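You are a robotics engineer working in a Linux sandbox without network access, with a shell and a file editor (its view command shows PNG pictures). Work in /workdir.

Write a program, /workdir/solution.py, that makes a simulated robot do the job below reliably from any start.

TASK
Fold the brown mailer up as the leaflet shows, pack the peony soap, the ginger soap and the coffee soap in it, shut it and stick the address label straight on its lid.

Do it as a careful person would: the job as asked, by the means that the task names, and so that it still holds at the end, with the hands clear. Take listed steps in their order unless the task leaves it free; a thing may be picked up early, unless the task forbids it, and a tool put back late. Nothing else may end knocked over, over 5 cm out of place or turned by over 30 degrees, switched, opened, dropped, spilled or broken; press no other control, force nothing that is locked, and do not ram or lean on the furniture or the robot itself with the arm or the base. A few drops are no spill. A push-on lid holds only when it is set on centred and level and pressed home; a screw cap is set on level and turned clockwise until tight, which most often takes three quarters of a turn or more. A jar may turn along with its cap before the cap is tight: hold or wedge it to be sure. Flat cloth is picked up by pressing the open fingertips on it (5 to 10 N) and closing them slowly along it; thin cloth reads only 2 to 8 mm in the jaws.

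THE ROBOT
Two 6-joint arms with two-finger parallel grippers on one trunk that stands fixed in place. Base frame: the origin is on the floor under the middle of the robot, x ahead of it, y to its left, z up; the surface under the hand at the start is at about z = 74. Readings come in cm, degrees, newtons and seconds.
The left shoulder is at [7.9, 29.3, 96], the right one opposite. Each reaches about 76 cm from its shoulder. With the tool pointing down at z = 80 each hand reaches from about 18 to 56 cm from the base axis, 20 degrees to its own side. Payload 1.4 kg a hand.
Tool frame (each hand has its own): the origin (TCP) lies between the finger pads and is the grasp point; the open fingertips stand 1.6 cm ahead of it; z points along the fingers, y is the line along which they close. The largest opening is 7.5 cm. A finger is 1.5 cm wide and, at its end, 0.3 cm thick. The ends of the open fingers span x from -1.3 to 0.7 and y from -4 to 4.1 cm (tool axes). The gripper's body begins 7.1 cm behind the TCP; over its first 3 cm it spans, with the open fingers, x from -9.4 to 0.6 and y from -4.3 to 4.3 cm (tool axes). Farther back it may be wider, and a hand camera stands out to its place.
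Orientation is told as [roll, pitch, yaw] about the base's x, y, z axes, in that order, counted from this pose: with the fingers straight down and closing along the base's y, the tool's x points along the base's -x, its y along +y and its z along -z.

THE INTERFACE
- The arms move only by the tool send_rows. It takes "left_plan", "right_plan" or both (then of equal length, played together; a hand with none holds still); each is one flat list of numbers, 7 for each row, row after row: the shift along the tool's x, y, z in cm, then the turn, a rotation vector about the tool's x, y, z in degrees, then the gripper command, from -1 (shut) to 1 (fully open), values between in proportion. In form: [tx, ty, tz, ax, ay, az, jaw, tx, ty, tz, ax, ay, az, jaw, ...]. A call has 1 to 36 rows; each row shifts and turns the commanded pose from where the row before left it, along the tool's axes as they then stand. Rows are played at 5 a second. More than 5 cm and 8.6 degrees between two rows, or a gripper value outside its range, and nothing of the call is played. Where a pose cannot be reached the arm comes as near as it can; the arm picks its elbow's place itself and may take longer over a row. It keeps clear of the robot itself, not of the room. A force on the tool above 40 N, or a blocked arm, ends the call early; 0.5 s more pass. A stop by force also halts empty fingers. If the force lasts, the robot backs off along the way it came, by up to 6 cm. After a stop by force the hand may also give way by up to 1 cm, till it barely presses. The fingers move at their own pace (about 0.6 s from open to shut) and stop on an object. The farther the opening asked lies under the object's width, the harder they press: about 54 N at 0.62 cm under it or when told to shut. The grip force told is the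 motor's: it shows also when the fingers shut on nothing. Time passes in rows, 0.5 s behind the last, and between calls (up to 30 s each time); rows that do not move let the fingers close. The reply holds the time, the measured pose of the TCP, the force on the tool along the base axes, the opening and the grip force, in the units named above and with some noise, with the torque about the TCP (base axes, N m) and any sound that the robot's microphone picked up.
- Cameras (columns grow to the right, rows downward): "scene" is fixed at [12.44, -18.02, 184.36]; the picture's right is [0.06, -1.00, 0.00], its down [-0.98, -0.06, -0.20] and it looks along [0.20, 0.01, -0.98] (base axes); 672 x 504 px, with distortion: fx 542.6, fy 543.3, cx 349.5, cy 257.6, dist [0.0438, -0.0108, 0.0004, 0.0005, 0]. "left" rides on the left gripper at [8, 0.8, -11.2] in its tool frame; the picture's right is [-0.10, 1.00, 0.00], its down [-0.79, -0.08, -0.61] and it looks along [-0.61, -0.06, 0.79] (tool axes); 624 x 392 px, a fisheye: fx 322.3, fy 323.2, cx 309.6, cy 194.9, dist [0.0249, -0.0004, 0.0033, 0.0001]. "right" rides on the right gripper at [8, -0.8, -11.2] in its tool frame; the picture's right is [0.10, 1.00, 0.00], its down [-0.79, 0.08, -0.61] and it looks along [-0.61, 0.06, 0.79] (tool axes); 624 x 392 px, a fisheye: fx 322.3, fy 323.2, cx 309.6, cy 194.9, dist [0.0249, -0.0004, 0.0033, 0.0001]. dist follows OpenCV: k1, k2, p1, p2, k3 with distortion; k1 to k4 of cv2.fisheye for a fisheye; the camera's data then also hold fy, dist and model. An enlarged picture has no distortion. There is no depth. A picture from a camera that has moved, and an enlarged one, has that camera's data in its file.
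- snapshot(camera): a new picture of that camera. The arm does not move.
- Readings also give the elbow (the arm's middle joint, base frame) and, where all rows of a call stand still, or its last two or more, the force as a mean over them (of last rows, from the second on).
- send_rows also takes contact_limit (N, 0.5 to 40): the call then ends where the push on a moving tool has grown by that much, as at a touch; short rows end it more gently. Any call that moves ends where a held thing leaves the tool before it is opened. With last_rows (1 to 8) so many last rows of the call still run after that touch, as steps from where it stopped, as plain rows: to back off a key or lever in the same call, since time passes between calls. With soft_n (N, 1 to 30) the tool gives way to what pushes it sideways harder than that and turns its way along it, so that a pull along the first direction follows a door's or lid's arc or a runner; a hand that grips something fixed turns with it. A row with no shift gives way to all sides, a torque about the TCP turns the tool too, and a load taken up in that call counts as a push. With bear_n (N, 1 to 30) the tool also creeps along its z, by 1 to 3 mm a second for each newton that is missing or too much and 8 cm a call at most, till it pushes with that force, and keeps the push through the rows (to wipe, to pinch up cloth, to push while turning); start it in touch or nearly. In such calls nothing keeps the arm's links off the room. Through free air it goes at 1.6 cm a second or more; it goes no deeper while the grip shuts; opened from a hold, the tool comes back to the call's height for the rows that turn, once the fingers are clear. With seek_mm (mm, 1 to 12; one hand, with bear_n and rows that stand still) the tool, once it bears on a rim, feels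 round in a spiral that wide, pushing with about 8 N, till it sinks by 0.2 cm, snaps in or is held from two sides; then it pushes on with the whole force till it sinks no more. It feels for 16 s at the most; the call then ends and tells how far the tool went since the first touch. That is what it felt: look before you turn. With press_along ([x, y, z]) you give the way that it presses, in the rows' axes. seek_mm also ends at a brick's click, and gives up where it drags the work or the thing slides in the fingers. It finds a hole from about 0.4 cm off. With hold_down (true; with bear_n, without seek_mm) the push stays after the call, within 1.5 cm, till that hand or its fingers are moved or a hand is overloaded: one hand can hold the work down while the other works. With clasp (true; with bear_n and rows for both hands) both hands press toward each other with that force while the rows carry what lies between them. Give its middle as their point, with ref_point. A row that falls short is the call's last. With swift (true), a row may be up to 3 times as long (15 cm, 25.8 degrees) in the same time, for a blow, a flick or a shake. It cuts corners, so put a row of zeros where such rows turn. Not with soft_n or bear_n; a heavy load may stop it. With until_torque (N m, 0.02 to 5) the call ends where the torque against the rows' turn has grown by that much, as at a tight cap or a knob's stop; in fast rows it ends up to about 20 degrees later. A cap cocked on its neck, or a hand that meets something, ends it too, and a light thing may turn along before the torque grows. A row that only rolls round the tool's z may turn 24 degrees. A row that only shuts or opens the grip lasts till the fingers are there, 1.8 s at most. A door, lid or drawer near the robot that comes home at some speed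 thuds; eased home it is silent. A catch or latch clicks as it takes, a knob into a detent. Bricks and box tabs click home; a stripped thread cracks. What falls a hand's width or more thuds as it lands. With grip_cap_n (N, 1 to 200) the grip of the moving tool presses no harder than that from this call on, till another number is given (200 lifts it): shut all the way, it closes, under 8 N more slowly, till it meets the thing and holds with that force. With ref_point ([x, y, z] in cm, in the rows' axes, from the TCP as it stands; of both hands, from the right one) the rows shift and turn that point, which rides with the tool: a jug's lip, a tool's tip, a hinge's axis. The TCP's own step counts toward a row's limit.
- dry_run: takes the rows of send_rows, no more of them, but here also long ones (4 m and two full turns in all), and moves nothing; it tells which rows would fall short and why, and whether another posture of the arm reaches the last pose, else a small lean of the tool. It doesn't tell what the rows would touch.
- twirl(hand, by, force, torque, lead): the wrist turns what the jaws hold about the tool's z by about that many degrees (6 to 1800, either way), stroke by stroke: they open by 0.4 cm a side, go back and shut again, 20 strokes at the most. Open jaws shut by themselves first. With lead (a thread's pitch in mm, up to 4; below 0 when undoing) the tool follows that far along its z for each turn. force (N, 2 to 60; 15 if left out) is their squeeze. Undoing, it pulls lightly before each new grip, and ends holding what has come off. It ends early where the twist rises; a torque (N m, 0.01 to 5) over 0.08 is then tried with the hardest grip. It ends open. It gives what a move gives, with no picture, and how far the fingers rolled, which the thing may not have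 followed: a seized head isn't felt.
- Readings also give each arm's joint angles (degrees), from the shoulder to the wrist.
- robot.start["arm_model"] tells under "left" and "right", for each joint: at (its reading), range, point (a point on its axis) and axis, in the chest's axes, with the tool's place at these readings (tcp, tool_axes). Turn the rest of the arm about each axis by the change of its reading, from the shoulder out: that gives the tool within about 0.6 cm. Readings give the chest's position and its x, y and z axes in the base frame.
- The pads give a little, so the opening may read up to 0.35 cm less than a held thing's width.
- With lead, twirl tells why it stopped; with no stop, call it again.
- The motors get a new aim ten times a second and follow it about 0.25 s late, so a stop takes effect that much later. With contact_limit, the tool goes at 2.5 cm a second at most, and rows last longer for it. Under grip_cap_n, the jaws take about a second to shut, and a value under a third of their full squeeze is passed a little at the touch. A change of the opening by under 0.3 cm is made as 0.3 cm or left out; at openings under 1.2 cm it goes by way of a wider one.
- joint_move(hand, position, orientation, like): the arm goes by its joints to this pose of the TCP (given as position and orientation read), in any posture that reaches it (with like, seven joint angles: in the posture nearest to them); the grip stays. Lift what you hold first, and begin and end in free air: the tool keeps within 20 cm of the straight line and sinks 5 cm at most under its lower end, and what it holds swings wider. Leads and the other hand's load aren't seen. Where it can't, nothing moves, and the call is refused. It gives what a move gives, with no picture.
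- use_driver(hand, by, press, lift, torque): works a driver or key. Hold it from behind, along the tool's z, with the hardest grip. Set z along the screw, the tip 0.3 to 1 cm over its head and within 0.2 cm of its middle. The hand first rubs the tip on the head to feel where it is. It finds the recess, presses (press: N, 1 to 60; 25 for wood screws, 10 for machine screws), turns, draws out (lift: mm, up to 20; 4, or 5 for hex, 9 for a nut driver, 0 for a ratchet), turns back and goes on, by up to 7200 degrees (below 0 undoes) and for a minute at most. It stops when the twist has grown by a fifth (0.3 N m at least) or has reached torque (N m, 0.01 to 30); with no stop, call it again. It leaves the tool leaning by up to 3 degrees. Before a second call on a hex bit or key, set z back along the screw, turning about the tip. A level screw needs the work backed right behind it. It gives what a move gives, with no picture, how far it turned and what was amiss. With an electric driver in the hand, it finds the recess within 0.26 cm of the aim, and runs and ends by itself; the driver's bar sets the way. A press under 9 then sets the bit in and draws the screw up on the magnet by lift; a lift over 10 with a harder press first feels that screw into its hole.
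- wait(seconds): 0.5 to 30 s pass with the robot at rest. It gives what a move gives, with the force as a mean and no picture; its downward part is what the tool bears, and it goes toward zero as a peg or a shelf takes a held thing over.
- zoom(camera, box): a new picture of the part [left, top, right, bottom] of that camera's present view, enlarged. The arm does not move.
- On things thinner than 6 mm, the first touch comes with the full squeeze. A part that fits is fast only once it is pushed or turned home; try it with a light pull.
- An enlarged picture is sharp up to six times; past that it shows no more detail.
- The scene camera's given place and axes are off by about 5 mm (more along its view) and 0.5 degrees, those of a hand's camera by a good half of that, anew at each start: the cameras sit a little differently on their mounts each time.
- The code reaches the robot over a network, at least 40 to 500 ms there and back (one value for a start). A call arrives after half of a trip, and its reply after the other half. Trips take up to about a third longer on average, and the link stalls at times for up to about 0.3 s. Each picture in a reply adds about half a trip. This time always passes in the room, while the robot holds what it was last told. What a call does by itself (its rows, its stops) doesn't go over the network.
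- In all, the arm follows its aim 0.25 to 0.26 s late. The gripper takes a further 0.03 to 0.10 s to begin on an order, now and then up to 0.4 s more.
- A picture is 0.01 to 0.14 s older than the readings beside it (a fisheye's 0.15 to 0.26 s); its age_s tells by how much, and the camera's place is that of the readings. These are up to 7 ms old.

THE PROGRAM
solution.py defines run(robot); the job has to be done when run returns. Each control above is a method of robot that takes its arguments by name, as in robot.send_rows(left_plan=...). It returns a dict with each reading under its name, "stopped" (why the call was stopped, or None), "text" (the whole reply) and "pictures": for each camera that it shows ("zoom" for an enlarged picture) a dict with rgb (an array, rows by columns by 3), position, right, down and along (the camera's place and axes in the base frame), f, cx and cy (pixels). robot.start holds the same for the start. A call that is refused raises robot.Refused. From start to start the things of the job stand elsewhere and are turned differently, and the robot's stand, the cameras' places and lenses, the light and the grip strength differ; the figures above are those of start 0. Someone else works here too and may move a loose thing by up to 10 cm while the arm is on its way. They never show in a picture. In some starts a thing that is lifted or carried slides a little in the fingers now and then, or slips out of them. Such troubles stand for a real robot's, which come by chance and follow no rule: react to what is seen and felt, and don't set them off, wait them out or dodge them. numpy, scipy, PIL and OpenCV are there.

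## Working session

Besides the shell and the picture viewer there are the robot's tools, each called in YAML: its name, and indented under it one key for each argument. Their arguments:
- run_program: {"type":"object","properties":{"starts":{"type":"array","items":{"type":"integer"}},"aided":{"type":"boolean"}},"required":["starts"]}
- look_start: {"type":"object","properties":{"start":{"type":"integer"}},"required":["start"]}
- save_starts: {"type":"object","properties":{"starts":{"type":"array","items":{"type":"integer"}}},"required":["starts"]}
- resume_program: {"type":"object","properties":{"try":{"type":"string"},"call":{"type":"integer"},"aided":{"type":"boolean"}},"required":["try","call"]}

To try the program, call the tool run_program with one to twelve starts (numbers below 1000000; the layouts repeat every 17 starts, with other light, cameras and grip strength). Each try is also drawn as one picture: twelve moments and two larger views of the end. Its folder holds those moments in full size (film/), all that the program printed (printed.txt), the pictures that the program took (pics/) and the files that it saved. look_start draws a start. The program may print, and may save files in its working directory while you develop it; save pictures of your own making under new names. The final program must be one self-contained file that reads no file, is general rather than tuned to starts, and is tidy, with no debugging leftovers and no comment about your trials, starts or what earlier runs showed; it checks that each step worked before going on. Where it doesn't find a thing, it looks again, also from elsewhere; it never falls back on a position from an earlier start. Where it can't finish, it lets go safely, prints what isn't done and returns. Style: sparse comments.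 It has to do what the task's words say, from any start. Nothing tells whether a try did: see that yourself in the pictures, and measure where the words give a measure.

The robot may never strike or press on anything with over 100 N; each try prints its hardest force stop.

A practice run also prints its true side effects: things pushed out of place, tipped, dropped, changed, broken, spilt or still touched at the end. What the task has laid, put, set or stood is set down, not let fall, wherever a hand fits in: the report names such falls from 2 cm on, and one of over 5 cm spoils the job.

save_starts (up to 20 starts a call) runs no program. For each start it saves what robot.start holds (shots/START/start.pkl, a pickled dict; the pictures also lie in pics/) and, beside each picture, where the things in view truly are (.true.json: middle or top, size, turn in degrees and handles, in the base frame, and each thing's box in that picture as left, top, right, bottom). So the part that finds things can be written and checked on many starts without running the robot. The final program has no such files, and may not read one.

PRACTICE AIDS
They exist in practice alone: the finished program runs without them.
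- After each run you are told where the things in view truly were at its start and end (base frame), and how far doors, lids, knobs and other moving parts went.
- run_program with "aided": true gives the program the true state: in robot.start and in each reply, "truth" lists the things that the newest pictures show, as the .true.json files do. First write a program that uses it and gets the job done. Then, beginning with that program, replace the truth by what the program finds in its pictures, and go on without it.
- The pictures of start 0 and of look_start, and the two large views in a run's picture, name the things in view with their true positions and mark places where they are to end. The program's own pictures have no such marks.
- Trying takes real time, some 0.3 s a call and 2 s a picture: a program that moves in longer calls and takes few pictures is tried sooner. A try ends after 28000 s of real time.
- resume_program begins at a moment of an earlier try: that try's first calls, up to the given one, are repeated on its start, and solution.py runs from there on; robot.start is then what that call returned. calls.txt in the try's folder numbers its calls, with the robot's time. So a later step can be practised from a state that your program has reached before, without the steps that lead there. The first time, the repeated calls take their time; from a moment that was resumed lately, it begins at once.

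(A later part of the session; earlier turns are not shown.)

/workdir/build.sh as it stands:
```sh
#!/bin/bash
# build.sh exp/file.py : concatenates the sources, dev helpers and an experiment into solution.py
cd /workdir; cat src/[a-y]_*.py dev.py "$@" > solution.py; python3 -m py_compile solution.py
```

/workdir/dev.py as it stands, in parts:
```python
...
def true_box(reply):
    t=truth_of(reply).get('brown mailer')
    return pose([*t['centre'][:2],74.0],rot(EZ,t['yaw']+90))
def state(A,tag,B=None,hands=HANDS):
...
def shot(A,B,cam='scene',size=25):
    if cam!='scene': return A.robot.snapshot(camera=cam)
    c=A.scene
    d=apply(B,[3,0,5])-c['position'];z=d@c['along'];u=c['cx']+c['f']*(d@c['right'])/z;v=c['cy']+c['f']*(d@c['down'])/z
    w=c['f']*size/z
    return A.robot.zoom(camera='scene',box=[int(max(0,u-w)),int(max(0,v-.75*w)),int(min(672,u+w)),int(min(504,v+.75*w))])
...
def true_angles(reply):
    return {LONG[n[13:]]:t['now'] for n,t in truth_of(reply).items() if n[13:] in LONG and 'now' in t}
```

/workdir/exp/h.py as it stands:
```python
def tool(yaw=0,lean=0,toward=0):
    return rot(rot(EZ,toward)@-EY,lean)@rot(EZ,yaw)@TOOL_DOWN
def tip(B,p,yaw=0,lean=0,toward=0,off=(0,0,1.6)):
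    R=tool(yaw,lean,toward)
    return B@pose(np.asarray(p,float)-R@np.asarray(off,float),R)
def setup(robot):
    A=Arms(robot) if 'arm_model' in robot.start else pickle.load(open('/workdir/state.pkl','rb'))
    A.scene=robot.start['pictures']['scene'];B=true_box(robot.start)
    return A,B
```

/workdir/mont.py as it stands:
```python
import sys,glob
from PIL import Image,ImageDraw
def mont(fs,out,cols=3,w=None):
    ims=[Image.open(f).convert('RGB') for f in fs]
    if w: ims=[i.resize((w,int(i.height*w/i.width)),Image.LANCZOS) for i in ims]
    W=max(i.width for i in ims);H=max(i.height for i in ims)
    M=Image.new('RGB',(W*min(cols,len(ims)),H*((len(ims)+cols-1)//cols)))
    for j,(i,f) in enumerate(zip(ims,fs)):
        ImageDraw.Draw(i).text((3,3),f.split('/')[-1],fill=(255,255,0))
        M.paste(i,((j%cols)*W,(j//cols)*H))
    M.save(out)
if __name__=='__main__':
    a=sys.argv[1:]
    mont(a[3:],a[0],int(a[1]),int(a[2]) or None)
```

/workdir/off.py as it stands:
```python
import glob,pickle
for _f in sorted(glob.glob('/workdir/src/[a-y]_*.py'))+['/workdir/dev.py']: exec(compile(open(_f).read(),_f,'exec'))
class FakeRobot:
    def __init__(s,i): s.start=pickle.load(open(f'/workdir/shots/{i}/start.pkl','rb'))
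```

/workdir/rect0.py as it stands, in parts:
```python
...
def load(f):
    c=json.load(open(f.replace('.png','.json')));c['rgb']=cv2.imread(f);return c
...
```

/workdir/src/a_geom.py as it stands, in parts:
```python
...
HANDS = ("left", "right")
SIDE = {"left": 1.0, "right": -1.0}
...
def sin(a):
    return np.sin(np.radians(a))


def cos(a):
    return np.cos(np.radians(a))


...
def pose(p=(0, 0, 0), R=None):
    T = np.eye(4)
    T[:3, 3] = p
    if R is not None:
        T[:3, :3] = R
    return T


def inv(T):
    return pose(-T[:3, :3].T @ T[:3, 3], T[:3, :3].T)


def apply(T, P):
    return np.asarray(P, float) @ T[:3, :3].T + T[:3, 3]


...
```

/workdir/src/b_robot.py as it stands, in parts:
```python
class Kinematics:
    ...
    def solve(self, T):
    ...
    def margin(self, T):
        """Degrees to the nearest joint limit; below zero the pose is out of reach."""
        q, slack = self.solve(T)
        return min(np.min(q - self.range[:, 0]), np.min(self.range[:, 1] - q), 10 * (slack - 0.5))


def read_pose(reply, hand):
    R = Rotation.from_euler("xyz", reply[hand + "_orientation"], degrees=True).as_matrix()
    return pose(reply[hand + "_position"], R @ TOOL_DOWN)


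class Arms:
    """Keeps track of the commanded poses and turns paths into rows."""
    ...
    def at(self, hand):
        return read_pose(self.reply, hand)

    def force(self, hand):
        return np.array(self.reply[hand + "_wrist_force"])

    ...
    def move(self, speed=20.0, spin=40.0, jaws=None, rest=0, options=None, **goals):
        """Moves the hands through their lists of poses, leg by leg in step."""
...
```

```bash
cd /workdir; cat > ana1.py <<'E'
exec(open('/workdir/off.py').read())
for st in (7,3,10):
    D=pickle.load(open(f'runs/015_start{st}/log.pkl','rb'))
    class R: start=D['start']
    A=Arms(R)
    print('start',st,len(D['log']))
    for h in HANDS:
        K=A.kin[h];rows=[]
        for L in D['log']:
            qa=K.solve(L['aim'][h])[0];q0=L['q0'][h]
            keep=[0,1,3,4,5,6]
            q1=np.array(L['r1'][h+'_joint angles'])[keep];q2=np.array(L['r2'][h+'_joint angles'])[keep]
            qm=K.solve(read_pose(L['r2'],h))[0]
            rows.append(np.concatenate([qa-q0,q1-qa,q2-qa,qm-qa,qm-q2]))
        rows=np.array(rows)
        for j in range(6):
            d=rows[:,j];e=rows[:,18+j];e1=rows[:,6+j];big=abs(d)>3
            print(h,j,'up %.2f±%.2f'%(e[big&(d>0)].mean(),e[big&(d>0)].std()),'down %.2f±%.2f'%(e[big&(d<0)].mean(),e[big&(d<0)].std()),'| r1-r2 %.2f'%np.abs(e1-rows[:,12+j]).mean(),'| ik-read %.2f±%.2f'%(rows[:,24+j].mean(),rows[:,24+j].std()),'small',np.round(np.c_[d,e][~big][:5].ravel(),1))
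E
python3 ana1.py
```

```text
start 7 42
left 0 up -0.30±0.18 down 0.32±0.09 | r1-r2 0.04 | ik-read -0.01±0.04 small [ 0.8 -0.5  0.1  0.3  0.9 -0.3 -1.6  0.4 -0.6  0.3]
left 1 up -1.07±0.20 down 1.34±0.25 | r1-r2 0.08 | ik-read 0.04±0.04 small [-1.7  0.5 -0.9  1.   1.8 -1.1 -0.9 -0.2 -0.2 -0.8]
left 2 up -0.69±0.26 down 0.99±0.32 | r1-r2 0.11 | ik-read -0.08±0.07 small [ 2.8 -0.6 -2.1  0.7 -0.5  0.5  0.7 -0.  -1.2  0.1]
left 3 up -0.72±0.28 down 0.68±0.21 | r1-r2 0.48 | ik-read 0.04±0.07 small [-2.4  0.8 -1.6  0.9  0.3 -0.4  1.4 -0.4 -0.4 -0.2]
left 4 up -0.40±0.09 down 0.69±0.11 | r1-r2 0.16 | ik-read 0.00±0.03 small [ 0.   0.5 -0.1  0.6  1.  -0.2  0.  -0.3  0.1 -0.3]
left 5 up -0.54±0.12 down 0.77±0.09 | r1-r2 0.48 | ik-read -0.01±0.05 small [ 0.8 -0.   0.1 -0.5  0.9 -0.5 -1.6  0.8 -0.6  0.6]
right 0 up -0.31±0.09 down 0.22±0.10 | r1-r2 0.05 | ik-read -0.02±0.04 small [-1.3  0.1 -1.   0.2 -0.6 -0.  -0.6  0.3  0.3 -0. ]
right 1 up -1.27±0.24 down 0.96±0.26 | r1-r2 0.10 | ik-read 0.03±0.04 small [ 0.3 -1.5 -2.   0.9  1.  -0.1 -2.7  1.2 -1.7  1.4]
right 2 up -0.54±0.30 down 1.24±0.28 | r1-r2 0.15 | ik-read -0.07±0.07 small [-1.5  1.5 -0.2 -0.3  2.1 -0.6  2.5 -1.  -2.9 -0.4]
right 3 up -0.67±0.28 down 0.52±0.37 | r1-r2 0.62 | ik-read 0.02±0.06 small [ 1.5 -0.5 -2.7  0.7 -1.5  0.8 -1.2  0.7  1.8 -0.4]
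right 4 up -0.76±0.11 down 0.85±0.08 | r1-r2 0.15 | ik-read -0.02±0.04 small [-0.2  0.8 -0.2  0.9 -0.2 -0.8 -0.2 -0.5  0.  -0.7]
right 5 up -0.51±0.15 down 0.47±0.15 | r1-r2 0.44 | ik-read -0.01±0.05 small [-1.3  0.2 -1.1  0.3 -0.6  0.4 -0.6  0.4  0.3 -0.6]
start 3 42
left 0 up -0.40±0.10 down 0.38±0.11 | r1-r2 0.05 | ik-read -0.02±0.04 small [-1.   0.6 -1.8  0.2  2.2 -0.3 -2.6  0.9 -2.6  0.7]
left 1 up -1.23±0.29 down 0.98±0.21 | r1-r2 0.08 | ik-read -0.01±0.05 small [-1.5 -0.2 -2.5  0.8 -2.   1.   1.4 -0.4  2.7 -1.5]
left 2 up -0.41±0.22 down 1.40±0.32 | r1-r2 0.16 | ik-read 0.04±0.06 small [-0.7  1.5  1.9 -0.9 -0.5 -0.1  1.3 -0.9 -2.2  1.2]
left 3 up -1.04±0.19 down 0.44±0.21 | r1-r2 0.66 | ik-read -0.00±0.06 small [ 0.3 -1.3  2.8 -1.  -1.4  0.5  2.6 -0.6 -2.3  1.1]
left 4 up -0.54±0.07 down 0.59±0.10 | r1-r2 0.15 | ik-read -0.00±0.04 small [ 0.3  0.3  0.5 -0.2  0.4 -0.5 -0.5 -0.1 -1.3  0.7]
left 5 up -0.60±0.15 down 0.83±0.13 | r1-r2 0.45 | ik-read -0.01±0.04 small [-1.1  0.7 -1.9  0.3  2.2 -0.6 -2.6  1.2 -2.3  0.8]
right 0 up -0.38±0.13 down 0.33±0.21 | r1-r2 0.06 | ik-read 0.03±0.04 small [-0.6  0.7 -0.2 -0.   0.4 -0.3 -0.2 -0.1  1.2 -0.5]
right 1 up -1.26±0.24 down 1.23±0.26 | r1-r2 0.07 | ik-read -0.01±0.04 small [ 1.  -2.   0.1 -1.6 -0.4  1.2  2.2 -0.8  0.4 -1.1]
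right 2 up -0.71±0.35 down 1.22±0.52 | r1-r2 0.11 | ik-read 0.01±0.06 small [-0.7  1.7 -0.9  0.1 -0.3  1.1 -0.   1.  -0.9  1.4]
right 3 up -0.53±0.15 down 0.34±0.59 | r1-r2 0.30 | ik-read -0.05±0.05 small [ 2.4 -1.5  2.3 -1.2  1.3 -0.3  1.8 -0.7  0.3 -0.4]
right 4 up -0.50±0.09 down 0.64±0.36 | r1-r2 0.14 | ik-read 0.02±0.05 small [-0.   0.8 -0.1  0.8 -0.1 -0.3  1.1 -0.4  0.1 -0.5]
right 5 up -0.65±0.12 down 0.74±0.22 | r1-r2 0.46 | ik-read 0.04±0.04 small [-0.7  1.  -0.2  0.8  1.6 -1.1  0.4 -0.9 -0.2 -0.6]
start 10 42
left 0 up -0.23±0.22 down 0.25±0.27 | r1-r2 0.05 | ik-read 0.01±0.04 small [ 1.5 -0.2 -1.5  0.3 -1.8  0.2 -0.4  0.3 -0.1  0.1]
left 1 up -1.14±0.76 down 1.14±0.29 | r1-r2 0.13 | ik-read 0.01±0.05 small [ 0.2 -1.   2.7 -1.6  2.1 -1.   0.4  0.4  0.7 -0.2]
left 2 up -0.42±0.56 down 1.03±0.60 | r1-r2 0.24 | ik-read 0.01±0.07 small [-1.6  0.1 -2.9  1.6  1.6 -0.8  1.3 -0.3  0.8 -1. ]
left 3 up -0.64±0.45 down 0.68±0.47 | r1-r2 0.47 | ik-read 0.03±0.06 small [ 0.8  0.  -0.1  0.1  1.7 -1.2  2.7 -0.6  2.8 -0.9]
left 4 up -0.49±0.12 down 0.58±0.17 | r1-r2 0.16 | ik-read 0.01±0.05 small [ 0.2  0.5 -0.2  0.7 -0.1 -0.4 -0.  -0.4  0.4 -0.5]
left 5 up -0.73±0.11 down 0.58±0.27 | r1-r2 0.55 | ik-read -0.01±0.04 small [ 1.6 -0.6 -1.7  0.6 -1.8  0.7 -0.4  0.6 -0.1  0.6]
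right 0 up -0.29±0.17 down 0.31±0.15 | r1-r2 0.05 | ik-read 0.00±0.03 small [-0.3  0.4  2.2 -0.6 -1.5  0.1  3.  -0.5  0.7 -0.2]
right 1 up -1.17±0.34 down 1.08±0.38 | r1-r2 0.12 | ik-read -0.01±0.05 small [ 0.7 -1.1  0.5  0.4  2.1 -1.3  1.6 -1.  -0.6  1.2]
right 2 up -0.83±0.30 down 1.07±0.41 | r1-r2 0.17 | ik-read 0.01±0.06 small [-2.6  0.8 -2.9  1.2 -0.4  0.9 -0.3 -0.6  1.3 -0.6]
right 3 up -0.91±0.40 down 0.64±0.37 | r1-r2 0.64 | ik-read 0.02±0.06 small [ 2.  -0.6 -1.   0.1  2.8 -0.8  2.8 -0.4  1.5 -0.7]
right 4 up -0.47±0.13 down 0.83±0.19 | r1-r2 0.17 | ik-read -0.00±0.05 small [ 0.   0.5 -0.1  0.6 -0.  -0.6  0.  -0.6  0.1  0.8]
right 5 up -0.51±0.22 down 0.59±0.29 | r1-r2 0.51 | ik-read -0.01±0.04 small [-0.3  0.4  2.4 -0.7 -1.5  0.2  0.7  0.   1.4 -0.4]
```

```bash
cd /workdir; cat > t1.py <<'E'
exec(open('/workdir/off.py').read()); exec(open('/workdir/exp/h.py').read())
R=FakeRobot(7);A=Arms(R)
print(A.kin['left'].range, A.kin['left'].q0)
B=pose([41,1.4,74])
for h in HANDS:
  s=SIDE[h]
  for y in (25,18,10,0):
    print(h,y,[(yaw,lean,round(A.kin[h].margin(tip(B,[0,s*y,0],s*yaw,lean,-90*s)))) for yaw in (90,0,-90) for lean in (0,25,50,75)])
E
python3 t1.py
```

```text
[[-148.  173.]
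 [ -88.  118.]
 [   2.  175.]
 [ -88.   88.]
 [   2.  178.]
 [-118.  118.]] [  2.61   8.78 100.78  70.02  90.05   2.32]
left 25 [(90, 0, 29), (90, 25, 42), (90, 50, 41), (90, 75, 6), (0, 0, 50), (0, 25, 50), (0, 50, 38), (0, 75, 0), (-90, 0, 41), (-90, 25, 28), (-90, 50, 9), (-90, 75, -27)]
left 18 [(90, 0, 18), (90, 25, 30), (90, 50, 39), (90, 75, 18), (0, 0, 49), (0, 25, 56), (0, 50, 38), (0, 75, 16), (-90, 0, 51), (-90, 25, 40), (-90, 50, 27), (-90, 75, -5)]
left 10 [(90, 0, 6), (90, 25, 16), (90, 50, 23), (90, 75, 13), (0, 0, 44), (0, 25, 60), (0, 50, 38), (0, 75, 13), (-90, 0, 47), (-90, 25, 53), (-90, 50, 39), (-90, 75, 13)]
left 0 [(90, 0, -7), (90, 25, 0), (90, 50, 0), (90, 75, -19), (0, 0, 33), (0, 25, 60), (0, 50, 42), (0, 75, 20), (-90, 0, 34), (-90, 25, 63), (-90, 50, 45), (-90, 75, 22)]
right 25 [(90, 0, 25), (90, 25, 37), (90, 50, 41), (90, 75, 15), (0, 0, 50), (0, 25, 52), (0, 50, 39), (0, 75, 9), (-90, 0, 45), (-90, 25, 33), (-90, 50, 16), (-90, 75, -20)]
right 18 [(90, 0, 14), (90, 25, 25), (90, 50, 37), (90, 75, 15), (0, 0, 47), (0, 25, 58), (0, 50, 38), (0, 75, 14), (-90, 0, 51), (-90, 25, 45), (-90, 50, 34), (-90, 75, 9)]
right 10 [(90, 0, 2), (90, 25, 11), (90, 50, 16), (90, 75, 12), (0, 0, 41), (0, 25, 60), (0, 50, 39), (0, 75, 14), (-90, 0, 44), (-90, 25, 57), (-90, 50, 41), (-90, 75, 15)]
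right 0 [(90, 0, -10), (90, 25, -4), (90, 50, -5), (90, 75, -26), (0, 0, 26), (0, 25, 59), (0, 50, 44), (0, 75, 22), (-90, 0, 29), (-90, 25, 62), (-90, 50, 46), (-90, 75, 25)]
```

```bash
cd /workdir; cat > exp/e6.py <<'E'
def side_path(theta):
    a=b=theta/2
    for _ in range(30):
        z1=6.85*sin(theta);z2=z1+.7*sin(theta+a);H=z2+6.47*sin(theta+a+b)
        a=.5*a+.5*theta*(H-z1)/H;b=.5*b+.5*theta*(H-z2)/H
    return 10.8+6.85*cos(theta)+.7*cos(theta+a)+6.47*cos(theta+a+b),H
def run(robot):
    A,B=setup(robot)
    off=(0.7,0,1.6)
    def S(t):
        state(A,t+' '.join(' %s f%s'%(apply(inv(B)@A.at(h),off),A.force(h)) for h in HANDS),B,[])
    def P(y,z,lean=20): return {h:tip(B,[0,SIDE[h]*y,z],SIDE[h]*90,lean,-SIDE[h]*90,off) for h in HANDS}
    def path(L): return {h:[p[h] for p in L] for h in HANDS}
    A.move(**path([P(26,16),P(26,4)]),rest=2);S('over')
    robot.snapshot(camera='left');shot(A,B)
    A.move(**P(26,-1.0),speed=8);S('down')
    A.move(**P(23.8,-.4),speed=4);S('push')
    for th in (5,10,15,20,25,30,35,40):
        y,z=side_path(th)
        A.move(**P(y-1.0,z+.3),speed=8);S(f'th{th}')
    robot.snapshot(camera='left');shot(A,B)
    A.move(**P(26,z),speed=12,rest=2);S('free')
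    A.reply=robot.wait(seconds=3);S('wait')
    robot.snapshot(camera='left');shot(A,B)
E
./build.sh exp/h.py exp/e6.py
```

```text
(no output)
```

run_program:
  starts: [7]
  aided: true

```text
start 7: the program ran to its end; ended at 29 s after 19 calls; force stops 2, the hardest at 40 N; side effects: none; picture: runs/016_start7/film.png
truly, at the start (base frame, cm): brown mailer middle [41.6, 1.4, 74.1], turned -86.0 degrees; peony soap middle [32.1, 31.6, 75.0], turned -152.0 degrees; brown mailer inside top [42.0, 1.4, 74.3], turned -86.0 degrees; ginger soap middle [64.1, 34.7, 75.0], turned 90.0 degrees; coffee soap middle [45.1, 31.7, 75.0], turned -13.0 degrees; address label middle [32.9, -31.5, 81.6], turned -106.0 degrees; foot bung middle [34.0, -45.5, 75.7], turned -90.0 degrees; label feeder middle [38.0, -32.9, 77.7], turned -106.0 degrees; mould pipe middle [34.0, -55.0, 79.5], turned 0.0 degrees; brown mailer left inner wall middle [40.0, 23.0, 74.1], turned to 0.0 degrees (shut 90.0, open 0.0); brown mailer left wall top middle [40.2, 19.3, 74.1], turned to 0.0 degrees (shut 90.0, open 0.0); foot bung middle [43.5, -45.5, 75.7], turned -90.0 degrees; mould pipe middle [43.5, -55.0, 79.5], turned 0.0 degrees; brown mailer left front ear middle [31.5, 13.8, 74.1], turned to -0.0 degrees (shut 90.0, open 0.0); brown mailer left outer wall middle [40.5, 15.6, 74.1], turned to -0.0 degrees (shut 90.0, open 0.0); brown mailer left back ear middle [49.7, 15.2, 74.1], turned to 0.0 degrees (shut 90.0, open 0.0)
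truly, at the end (base frame, cm): brown mailer middle [41.6, 1.4, 74.1], turned -86.0 degrees; peony soap middle [32.1, 31.6, 75.0], turned -152.0 degrees; brown mailer inside top [42.0, 1.4, 74.3], turned -86.0 degrees; ginger soap middle [64.1, 34.7, 75.0], turned 90.0 degrees; coffee soap middle [46.0, 30.8, 75.0], turned -12.0 degrees; address label middle [32.9, -31.5, 81.5], turned -106.0 degrees; label feeder middle [38.0, -32.9, 77.7], turned -106.0 degrees; brown mailer left inner wall middle [40.0, 23.0, 74.1], turned to 0.0 degrees (shut 90.0, open 0.0); brown mailer right inner wall middle [43.2, -20.2, 74.1], turned to 0.0 degrees (shut 90.0, open 0.0); brown mailer left wall top middle [40.2, 19.3, 74.1], turned to 0.0 degrees (shut 90.0, open 0.0); brown mailer right wall top middle [42.9, -16.5, 74.1], turned to 0.0 degrees (shut 90.0, open 0.0); brown mailer left outer wall middle [40.5, 15.6, 74.1], turned to -0.0 degrees (shut 90.0, open 0.0); brown mailer right outer wall middle [42.6, -12.8, 74.1], turned to -0.0 degrees (shut 90.0, open 0.0); brown mailer right front ear middle [33.4, -12.4, 74.1], turned to -0.0 degrees (shut 90.0, open 0.0); brown mailer left back ear middle [49.7, 15.2, 74.1], turned to 0.0 degrees (shut 90.0, open 0.0); brown mailer left front ear middle [31.5, 13.8, 74.1], turned to -0.0 degrees (shut 90.0, open 0.0)
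truly, parts that move: brown mailer left inner wall turns from 90 (shut) to 0 (open) degrees: 0 at the start, 0 to 0 on the way, 0 at the end; brown mailer left wall top turns from 90 (shut) to 0 (open) degrees: 0 at the start, 0 to 0 on the way, 0 at the end; brown mailer left front ear turns from 90 (shut) to 0 (open) degrees: -0 at the start, -0 to -0 on the way, -0 at the end; brown mailer left outer wall turns from 90 (shut) to 0 (open) degrees: -0 at the start, -0 to -0 on the way, -0 at the end; brown mailer left back ear turns from 90 (shut) to 0 (open) degrees: 0 at the start, 0 to 0 on the way, 0 at the end; brown mailer right inner wall turns from 90 (shut) to 0 (open) degrees: 0 at the start, 0 to 0 on the way, 0 at the end; brown mailer right wall top turns from 90 (shut) to 0 (open) degrees: 0 at the start, 0 to 0 on the way, 0 at the end; brown mailer right outer wall turns from 90 (shut) to 0 (open) degrees: -0 at the start, -0 to -0 on the way, -0 at the end
p); the commanded pose is now the measured one M[41.6, 1.4, 74.1] -86.0 0  |stops so far: 1, the hardest at 40 N |stopped in row 17 (right hand): the force on the tool passed its limit at 40 N (the readings are from after the stop); the commanded pose is now the measured one
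down [ 0.63 25.78  2.02] f[-1.7  0.   8.8]  [ -0.69 -26.15   6.7 ] f[ -5.6 -10.5  35.4] t=7.7 M[41.6, 1.4, 74.1] -86.0 0  |stops so far: 1, the hardest at 40 N
push [ 0.71 24.28  1.87] f[ 0.  -2.   0.6]  [  0.16 -25.33   6.81] f[ 2.5 -3.7 10.6] t=9.3 STOP stopped in row 3 (right hand): the force on the tool passed its limit at 40 N (the readings are from after the stop); the commanded pose is now the measured one M[41.6, 1.4, 74.1] -86.0 0  |stops so far: 2, the hardest at 40 N |stopped in row 3 (right hand): the force on the tool passed its limit at 40 N (the readings are from after the stop); the commanded pose is now the measured one
th5 [-0.13 24.02  1.79] f[ 4.2  3.  -5.1]  [  0.31 -24.91   6.7 ] f[ 1.  -3.2  9.6] t=10.9 M[41.6, 1.4, 74.1] -86.0 0  |stops so far: 2, the hardest at 40 N
th10 [-0.1  23.62  3.83] f[ 5.9  3.3 -3.6]  [  0.43 -24.08   6.41] f[ 5.3 -6.3  9.7] t=12.2 M[41.6, 1.4, 74.1] -86.0 0  |stops so far: 2, the hardest at 40 N
th15 [-0.56 22.82  5.38] f[ 0.6  0.6 -4.2]  [ -0.29 -22.61   6.  ] f[ 3.4 -1.6 -0.6] t=13.6 M[41.6, 1.4, 74.1] -86.0 0  |stops so far: 2, the hardest at 40 N
th20 [-0.84 21.67  6.83] f[-0.1  1.3 -3.3]  [ -0.61 -21.56   6.94] f[ 3.5 -0.9 -2.4] t=14.9 M[41.6, 1.4, 74.1] -86.0 0  |stops so far: 2, the hardest at 40 N
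th25 [-0.79 20.46  8.23] f[-0.4  1.  -2.6]  [ -0.91 -20.34   8.16] f[ 1.3 -0.2 -2.4] t=16.2 M[41.6, 1.4, 74.1] -86.0 0  |stops so far: 2, the hardest at 40 N
th30 [-0.81 19.16  9.37] f[ 0.   1.6 -4.7]  [ -1.16 -18.98   9.13] f[-1.3 -2.6 -3.2] t=17.5 M[41.6, 1.4, 74.1] -86.0 0  |stops so far: 2, the hardest at 40 N
th35 [-0.74 17.74 10.14] f[-0.6  1.  -3.8]  [ -1.17 -17.59  10.04] f[-0.8 -1.1 -3.3] t=18.9 M[41.6, 1.4, 74.1] -86.0 0  |stops so far: 2, the hardest at 40 N
th40 [-0.89 16.22 10.73] f[-0.4  1.1 -4.4]  [ -1.2  -16.04  10.7 ] f[-0.8 -0.8 -3.5] t=20.2 M[41.6, 1.4, 74.1] -86.0 0  |stops so far: 2, the hardest at 40 N
free [-0.25 26.02 11.89] f[-5.7 -1.8  0.7]  [ -0.76 -26.02  11.68] f[-7.6  1.8 -1.1] t=23.9 M[41.6, 1.4, 74.1] -86.0 0  |stops so far: 2, the hardest at 40 N
wait [-0.22 26.05 11.9 ] f[-5.3 -2.4  1.1]  [ -0.71 -26.05  11.73] f[-7.5  2.5  0. ] t=27.8 M[41.6, 1.4, 74.1] -86.0 0  |stops so far: 2, the hardest at 40 N
```

View /workdir/runs/016_start7/film.png

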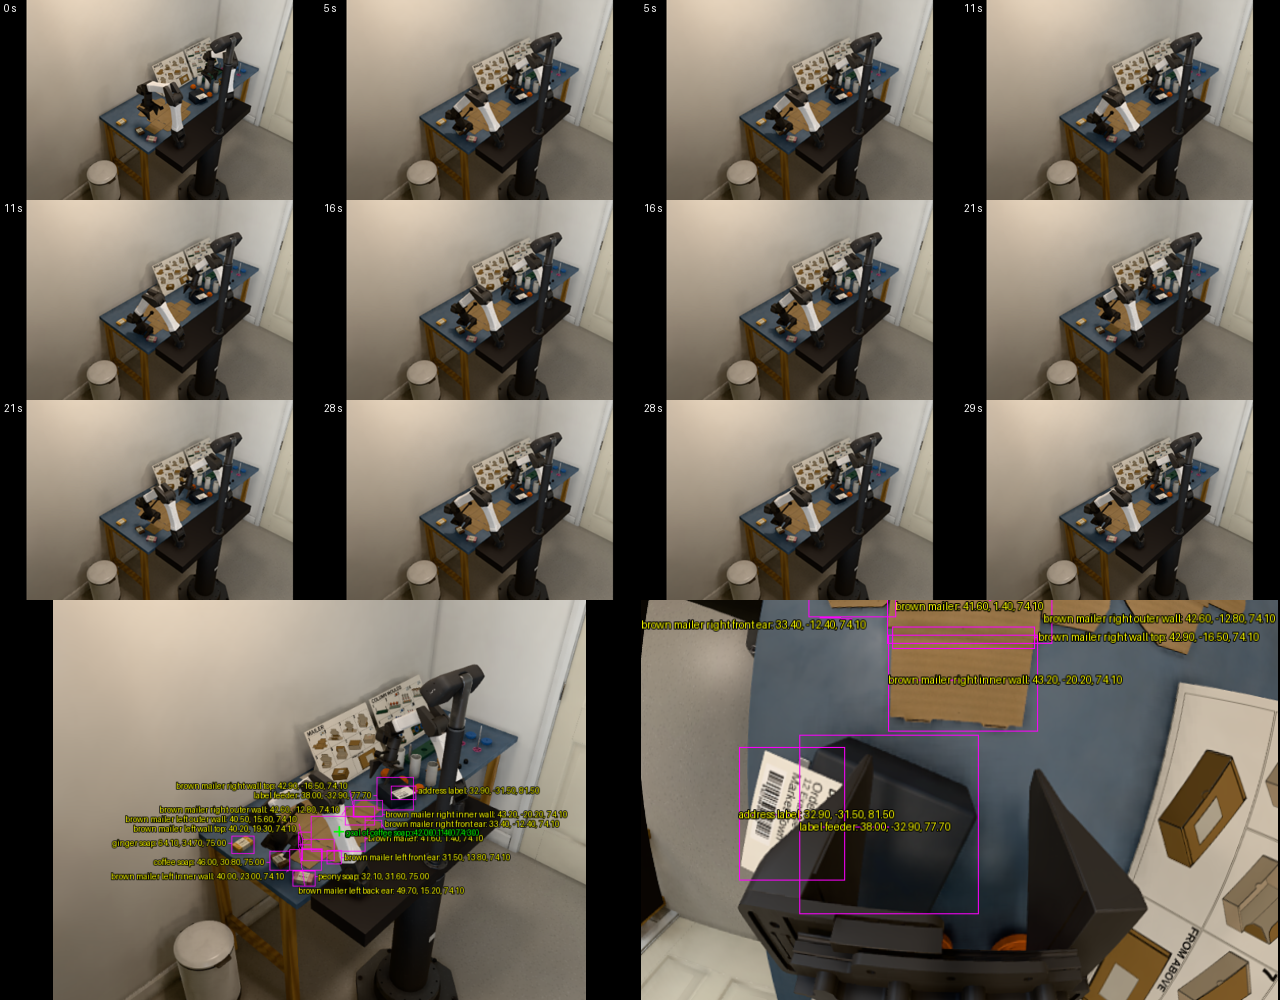

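```bash
cd /workdir; cat > exp/e7.py <<'E'
def run(robot):
    A,B=setup(robot)
    off=(0,3.75,1.6)
    def S(t):
        T=inv(B)@A.at('left');p=apply(T,off)
        state(A,t+' tip%s lean %.1f f%s'%(p,np.degrees(np.arcsin(-T[1,2])),A.force('left')),B,[])
    A.move(left=tip(B,[0,26,6],0,5,-90,off),right=[tip(B,[0,-25,20],0,0,90),tip(B,[0,-9,12],0,20,90),tip(B,[0,-9,6],0,20,90)],jaws={'left':1,'right':-1},rest=2)
    A.move(right=tip(B,[0,-9,-3],0,20,90),speed=8,rest=3)
    robot.snapshot(camera='left')
    P=lambda p,l=8:tip(B,p,0,l,-90,off)
    for k in range(3):
        B=true_box(A.reply)
        A.move(left=[P([0,27,5]),P([0,26,3]),P([0,26,-1.2])],speed=10)
        A.move(left=P([0,23.0,-.6]),speed=4);S('push')
        A.move(left=[P([0,22.7,3]),P([0,21.8,5])],speed=10);S('lift')
        if true_angles(A.reply)['left outer']>2: break
    for y,z,l in [(20.5,6.5,8),(19,8,12),(17,9.5,20),(15,10.5,28),(13,11,36),(11,11,44),(9,10.5,50)]:
        A.move(left=P([0,y,z],l),speed=8);S('arc')
    robot.snapshot(camera='left');shot(A,B)
    A.move(left=[P([0,15,14],50),P([0,25,18],30)],speed=12,rest=2);S('free')
    A.reply=robot.wait(seconds=3);S('wait')
    robot.snapshot(camera='left');shot(A,B)
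    A.reply=robot.wait(seconds=10);S('wait')
E
./build.sh exp/h.py exp/e7.py
```

```text
(no output)
```

run_program:
  starts: [7]
  aided: true

```text
start 7: the program ran to its end; ended at 42 s after 20 calls; force stops 0; side effects: parcel is still touched; picture: runs/017_start7/film.png
truly, at the start (base frame, cm): brown mailer middle [41.6, 1.4, 74.1], turned -86.0 degrees; peony soap middle [32.1, 31.6, 75.0], turned -152.0 degrees; brown mailer inside top [42.0, 1.4, 74.3], turned -86.0 degrees; ginger soap middle [64.1, 34.7, 75.0], turned 90.0 degrees; coffee soap middle [45.1, 31.7, 75.0], turned -13.0 degrees; address label middle [32.9, -31.5, 81.6], turned -106.0 degrees; foot bung middle [34.0, -45.5, 75.7], turned -90.0 degrees; label feeder middle [38.0, -32.9, 77.7], turned -106.0 degrees; mould pipe middle [34.0, -55.0, 79.5], turned 0.0 degrees; brown mailer left inner wall middle [40.0, 23.0, 74.1], turned to 0.0 degrees (shut 90.0, open 0.0); brown mailer left wall top middle [40.2, 19.3, 74.1], turned to 0.0 degrees (shut 90.0, open 0.0); foot bung middle [43.5, -45.5, 75.7], turned -90.0 degrees; mould pipe middle [43.5, -55.0, 79.5], turned 0.0 degrees; brown mailer left front ear middle [31.5, 13.8, 74.1], turned to -0.0 degrees (shut 90.0, open 0.0); brown mailer left outer wall middle [40.5, 15.6, 74.1], turned to -0.0 degrees (shut 90.0, open 0.0); brown mailer left back ear middle [49.7, 15.2, 74.1], turned to 0.0 degrees (shut 90.0, open 0.0)
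truly, at the end (base frame, cm): brown mailer middle [41.6, 1.5, 74.1], turned -86.0 degrees; peony soap middle [32.1, 31.6, 75.0], turned -152.0 degrees; brown mailer inside top [42.0, 1.5, 74.3], turned -86.0 degrees; ginger soap middle [64.1, 34.7, 75.0], turned 90.0 degrees; coffee soap middle [45.1, 31.7, 75.0], turned -13.0 degrees; address label middle [32.9, -31.5, 81.6], turned -106.0 degrees; brown mailer right outer wall middle [42.7, -12.7, 74.1], turned to 0.0 degrees (shut 90.0, open 0.0); brown mailer right wall top middle [42.9, -16.5, 74.2], turned to -0.0 degrees (shut 90.0, open 0.0); brown mailer right back ear middle [51.7, -10.9, 74.2], turned to 0.0 degrees (shut 90.0, open 0.0); brown mailer right front ear middle [33.4, -12.3, 74.2], turned to 0.0 degrees (shut 90.0, open 0.0); brown mailer right inner wall middle [43.2, -20.1, 74.2], turned to -0.0 degrees (shut 90.0, open 0.0); brown mailer back wall middle [50.9, 2.2, 74.1], turned to 0.0 degrees (shut 90.0, open 0.0); brown mailer front wall middle [32.3, 0.8, 74.2], turned to 0.0 degrees (shut 90.0, open 0.0); brown mailer right lid wing middle [60.9, -9.4, 74.2], turned to 0.0 degrees (shut 90.0, open 0.0); brown mailer left inner wall middle [40.0, 22.9, 75.2], turned to 0.6 degrees (shut 90.0, open 0.0); brown mailer lid middle [60.0, 2.8, 74.2], turned to -0.0 degrees (shut 90.0, open 0.0)
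truly, parts that move: brown mailer left inner wall turns from 90 (shut) to 0 (open) degrees: 0 at the start, 0 to 15.8 on the way, 0.6 at the end; brown mailer left wall top turns from 90 (shut) to 0 (open) degrees: 0 at the start, 0 to 33.3 on the way, 14.9 at the end; brown mailer left front ear turns from 90 (shut) to 0 (open) degrees: -0 at the start, -0 to -0 on the way, -0 at the end; brown mailer left outer wall turns from 90 (shut) to 0 (open) degrees: -0 at the start, -0 to 7.7 on the way, -0 at the end; brown mailer left back ear turns from 90 (shut) to 0 (open) degrees: 0 at the start, 0 to 0 on the way, -0 at the end; brown mailer right outer wall turns from 90 (shut) to 0 (open) degrees: -0 at the start, -0 to -0 on the way, 0 at the end; brown mailer right wall top turns from 90 (shut) to 0 (open) degrees: 0 at the start, 0 to 0 on the way, -0 at the end; brown mailer right back ear turns from 90 (shut) to 0 (open) degrees: 0 at the start, 0 to 0 on the way, 0 at the end
push tip[-0.07 24.69 -0.08] lean 5.6 f[-7.5  5.1  1.8] t=11.0 M[41.6, 1.4, 74.1] -86.0 0 
lift tip[-0.08 24.    3.82] lean 4.3 f[ 1.2  5.2 -2.7] t=12.8 M[41.6, 1.4, 74.1] -86.0 0 li9 lo7 lt9
arc tip[-0.07 22.96  5.49] lean 3.5 f[ 0.6  5.3 -1.8] t=14.1 M[41.6, 1.4, 74.1] -86.0 0 li15 lo7 lt19
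arc tip[-0.06 21.53  6.92] lean 6.5 f[-0.4  4.1 -2.8] t=15.4 M[41.6, 1.4, 74.1] -86.0 0 li16 lo8 lt33
arc tip[-0.53 17.88  8.36] lean 17.4 f[ 3.1  0.5 -2.5] t=16.8 M[41.6, 1.4, 74.1] -86.0 0 li1 lt15
arc tip[-0.26 15.51  9.72] lean 25.5 f[ 7.9 -0.8 -1.1] t=18.1 M[41.6, 1.4, 74.1] -86.0 0 li1 lt15
arc tip[-0.3  13.45 10.09] lean 33.5 f[ 5.7 -1.1 -0.9] t=19.4 M[41.6, 1.4, 74.1] -86.0 0 li1 lt15
arc tip[-0.37 11.37 10.06] lean 41.6 f[ 7.2 -1.9 -1. ] t=20.6 M[41.6, 1.4, 74.1] -86.0 0 lt15
arc tip[ 0.15  9.43 10.44] lean 48.0 f[2.5 0.5 1.9] t=22.0 M[41.6, 1.4, 74.1] -86.0 0 lt15
free tip[-0.25 24.44 17.04] lean 30.9 f[ 0.3 -0.4 -3. ] t=26.1 M[41.6, 1.4, 74.1] -86.0 0 li1 lt15
wait tip[-0.21 24.49 17.08] lean 30.8 f[ 0.7 -1.  -4.2] t=30.0 M[41.6, 1.4, 74.1] -86.0 0 li1 lt15
wait tip[-0.1  24.53 17.21] lean 30.7 f[ 0.8 -0.1 -3.5] t=42.2 M[41.6, 1.5, 74.1] -86.0 0 li1
```

```bash
cd /workdir
ls runs/015_start7/pics | head -8; python3 mont.py pics/a.png 2 624 $(ls runs/015_start7/pics/*.png | sed -n '4,5p') $(ls runs/015_start3/pics/*.png | sed -n '6,7p') $(ls runs/015_start10/pics/*.png | sed -n '8,9p')
```

```text
000_left.json
000_left.png
000_right.json
000_right.png
000_scene.json
000_scene.png
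009_left.json
009_left.png
```

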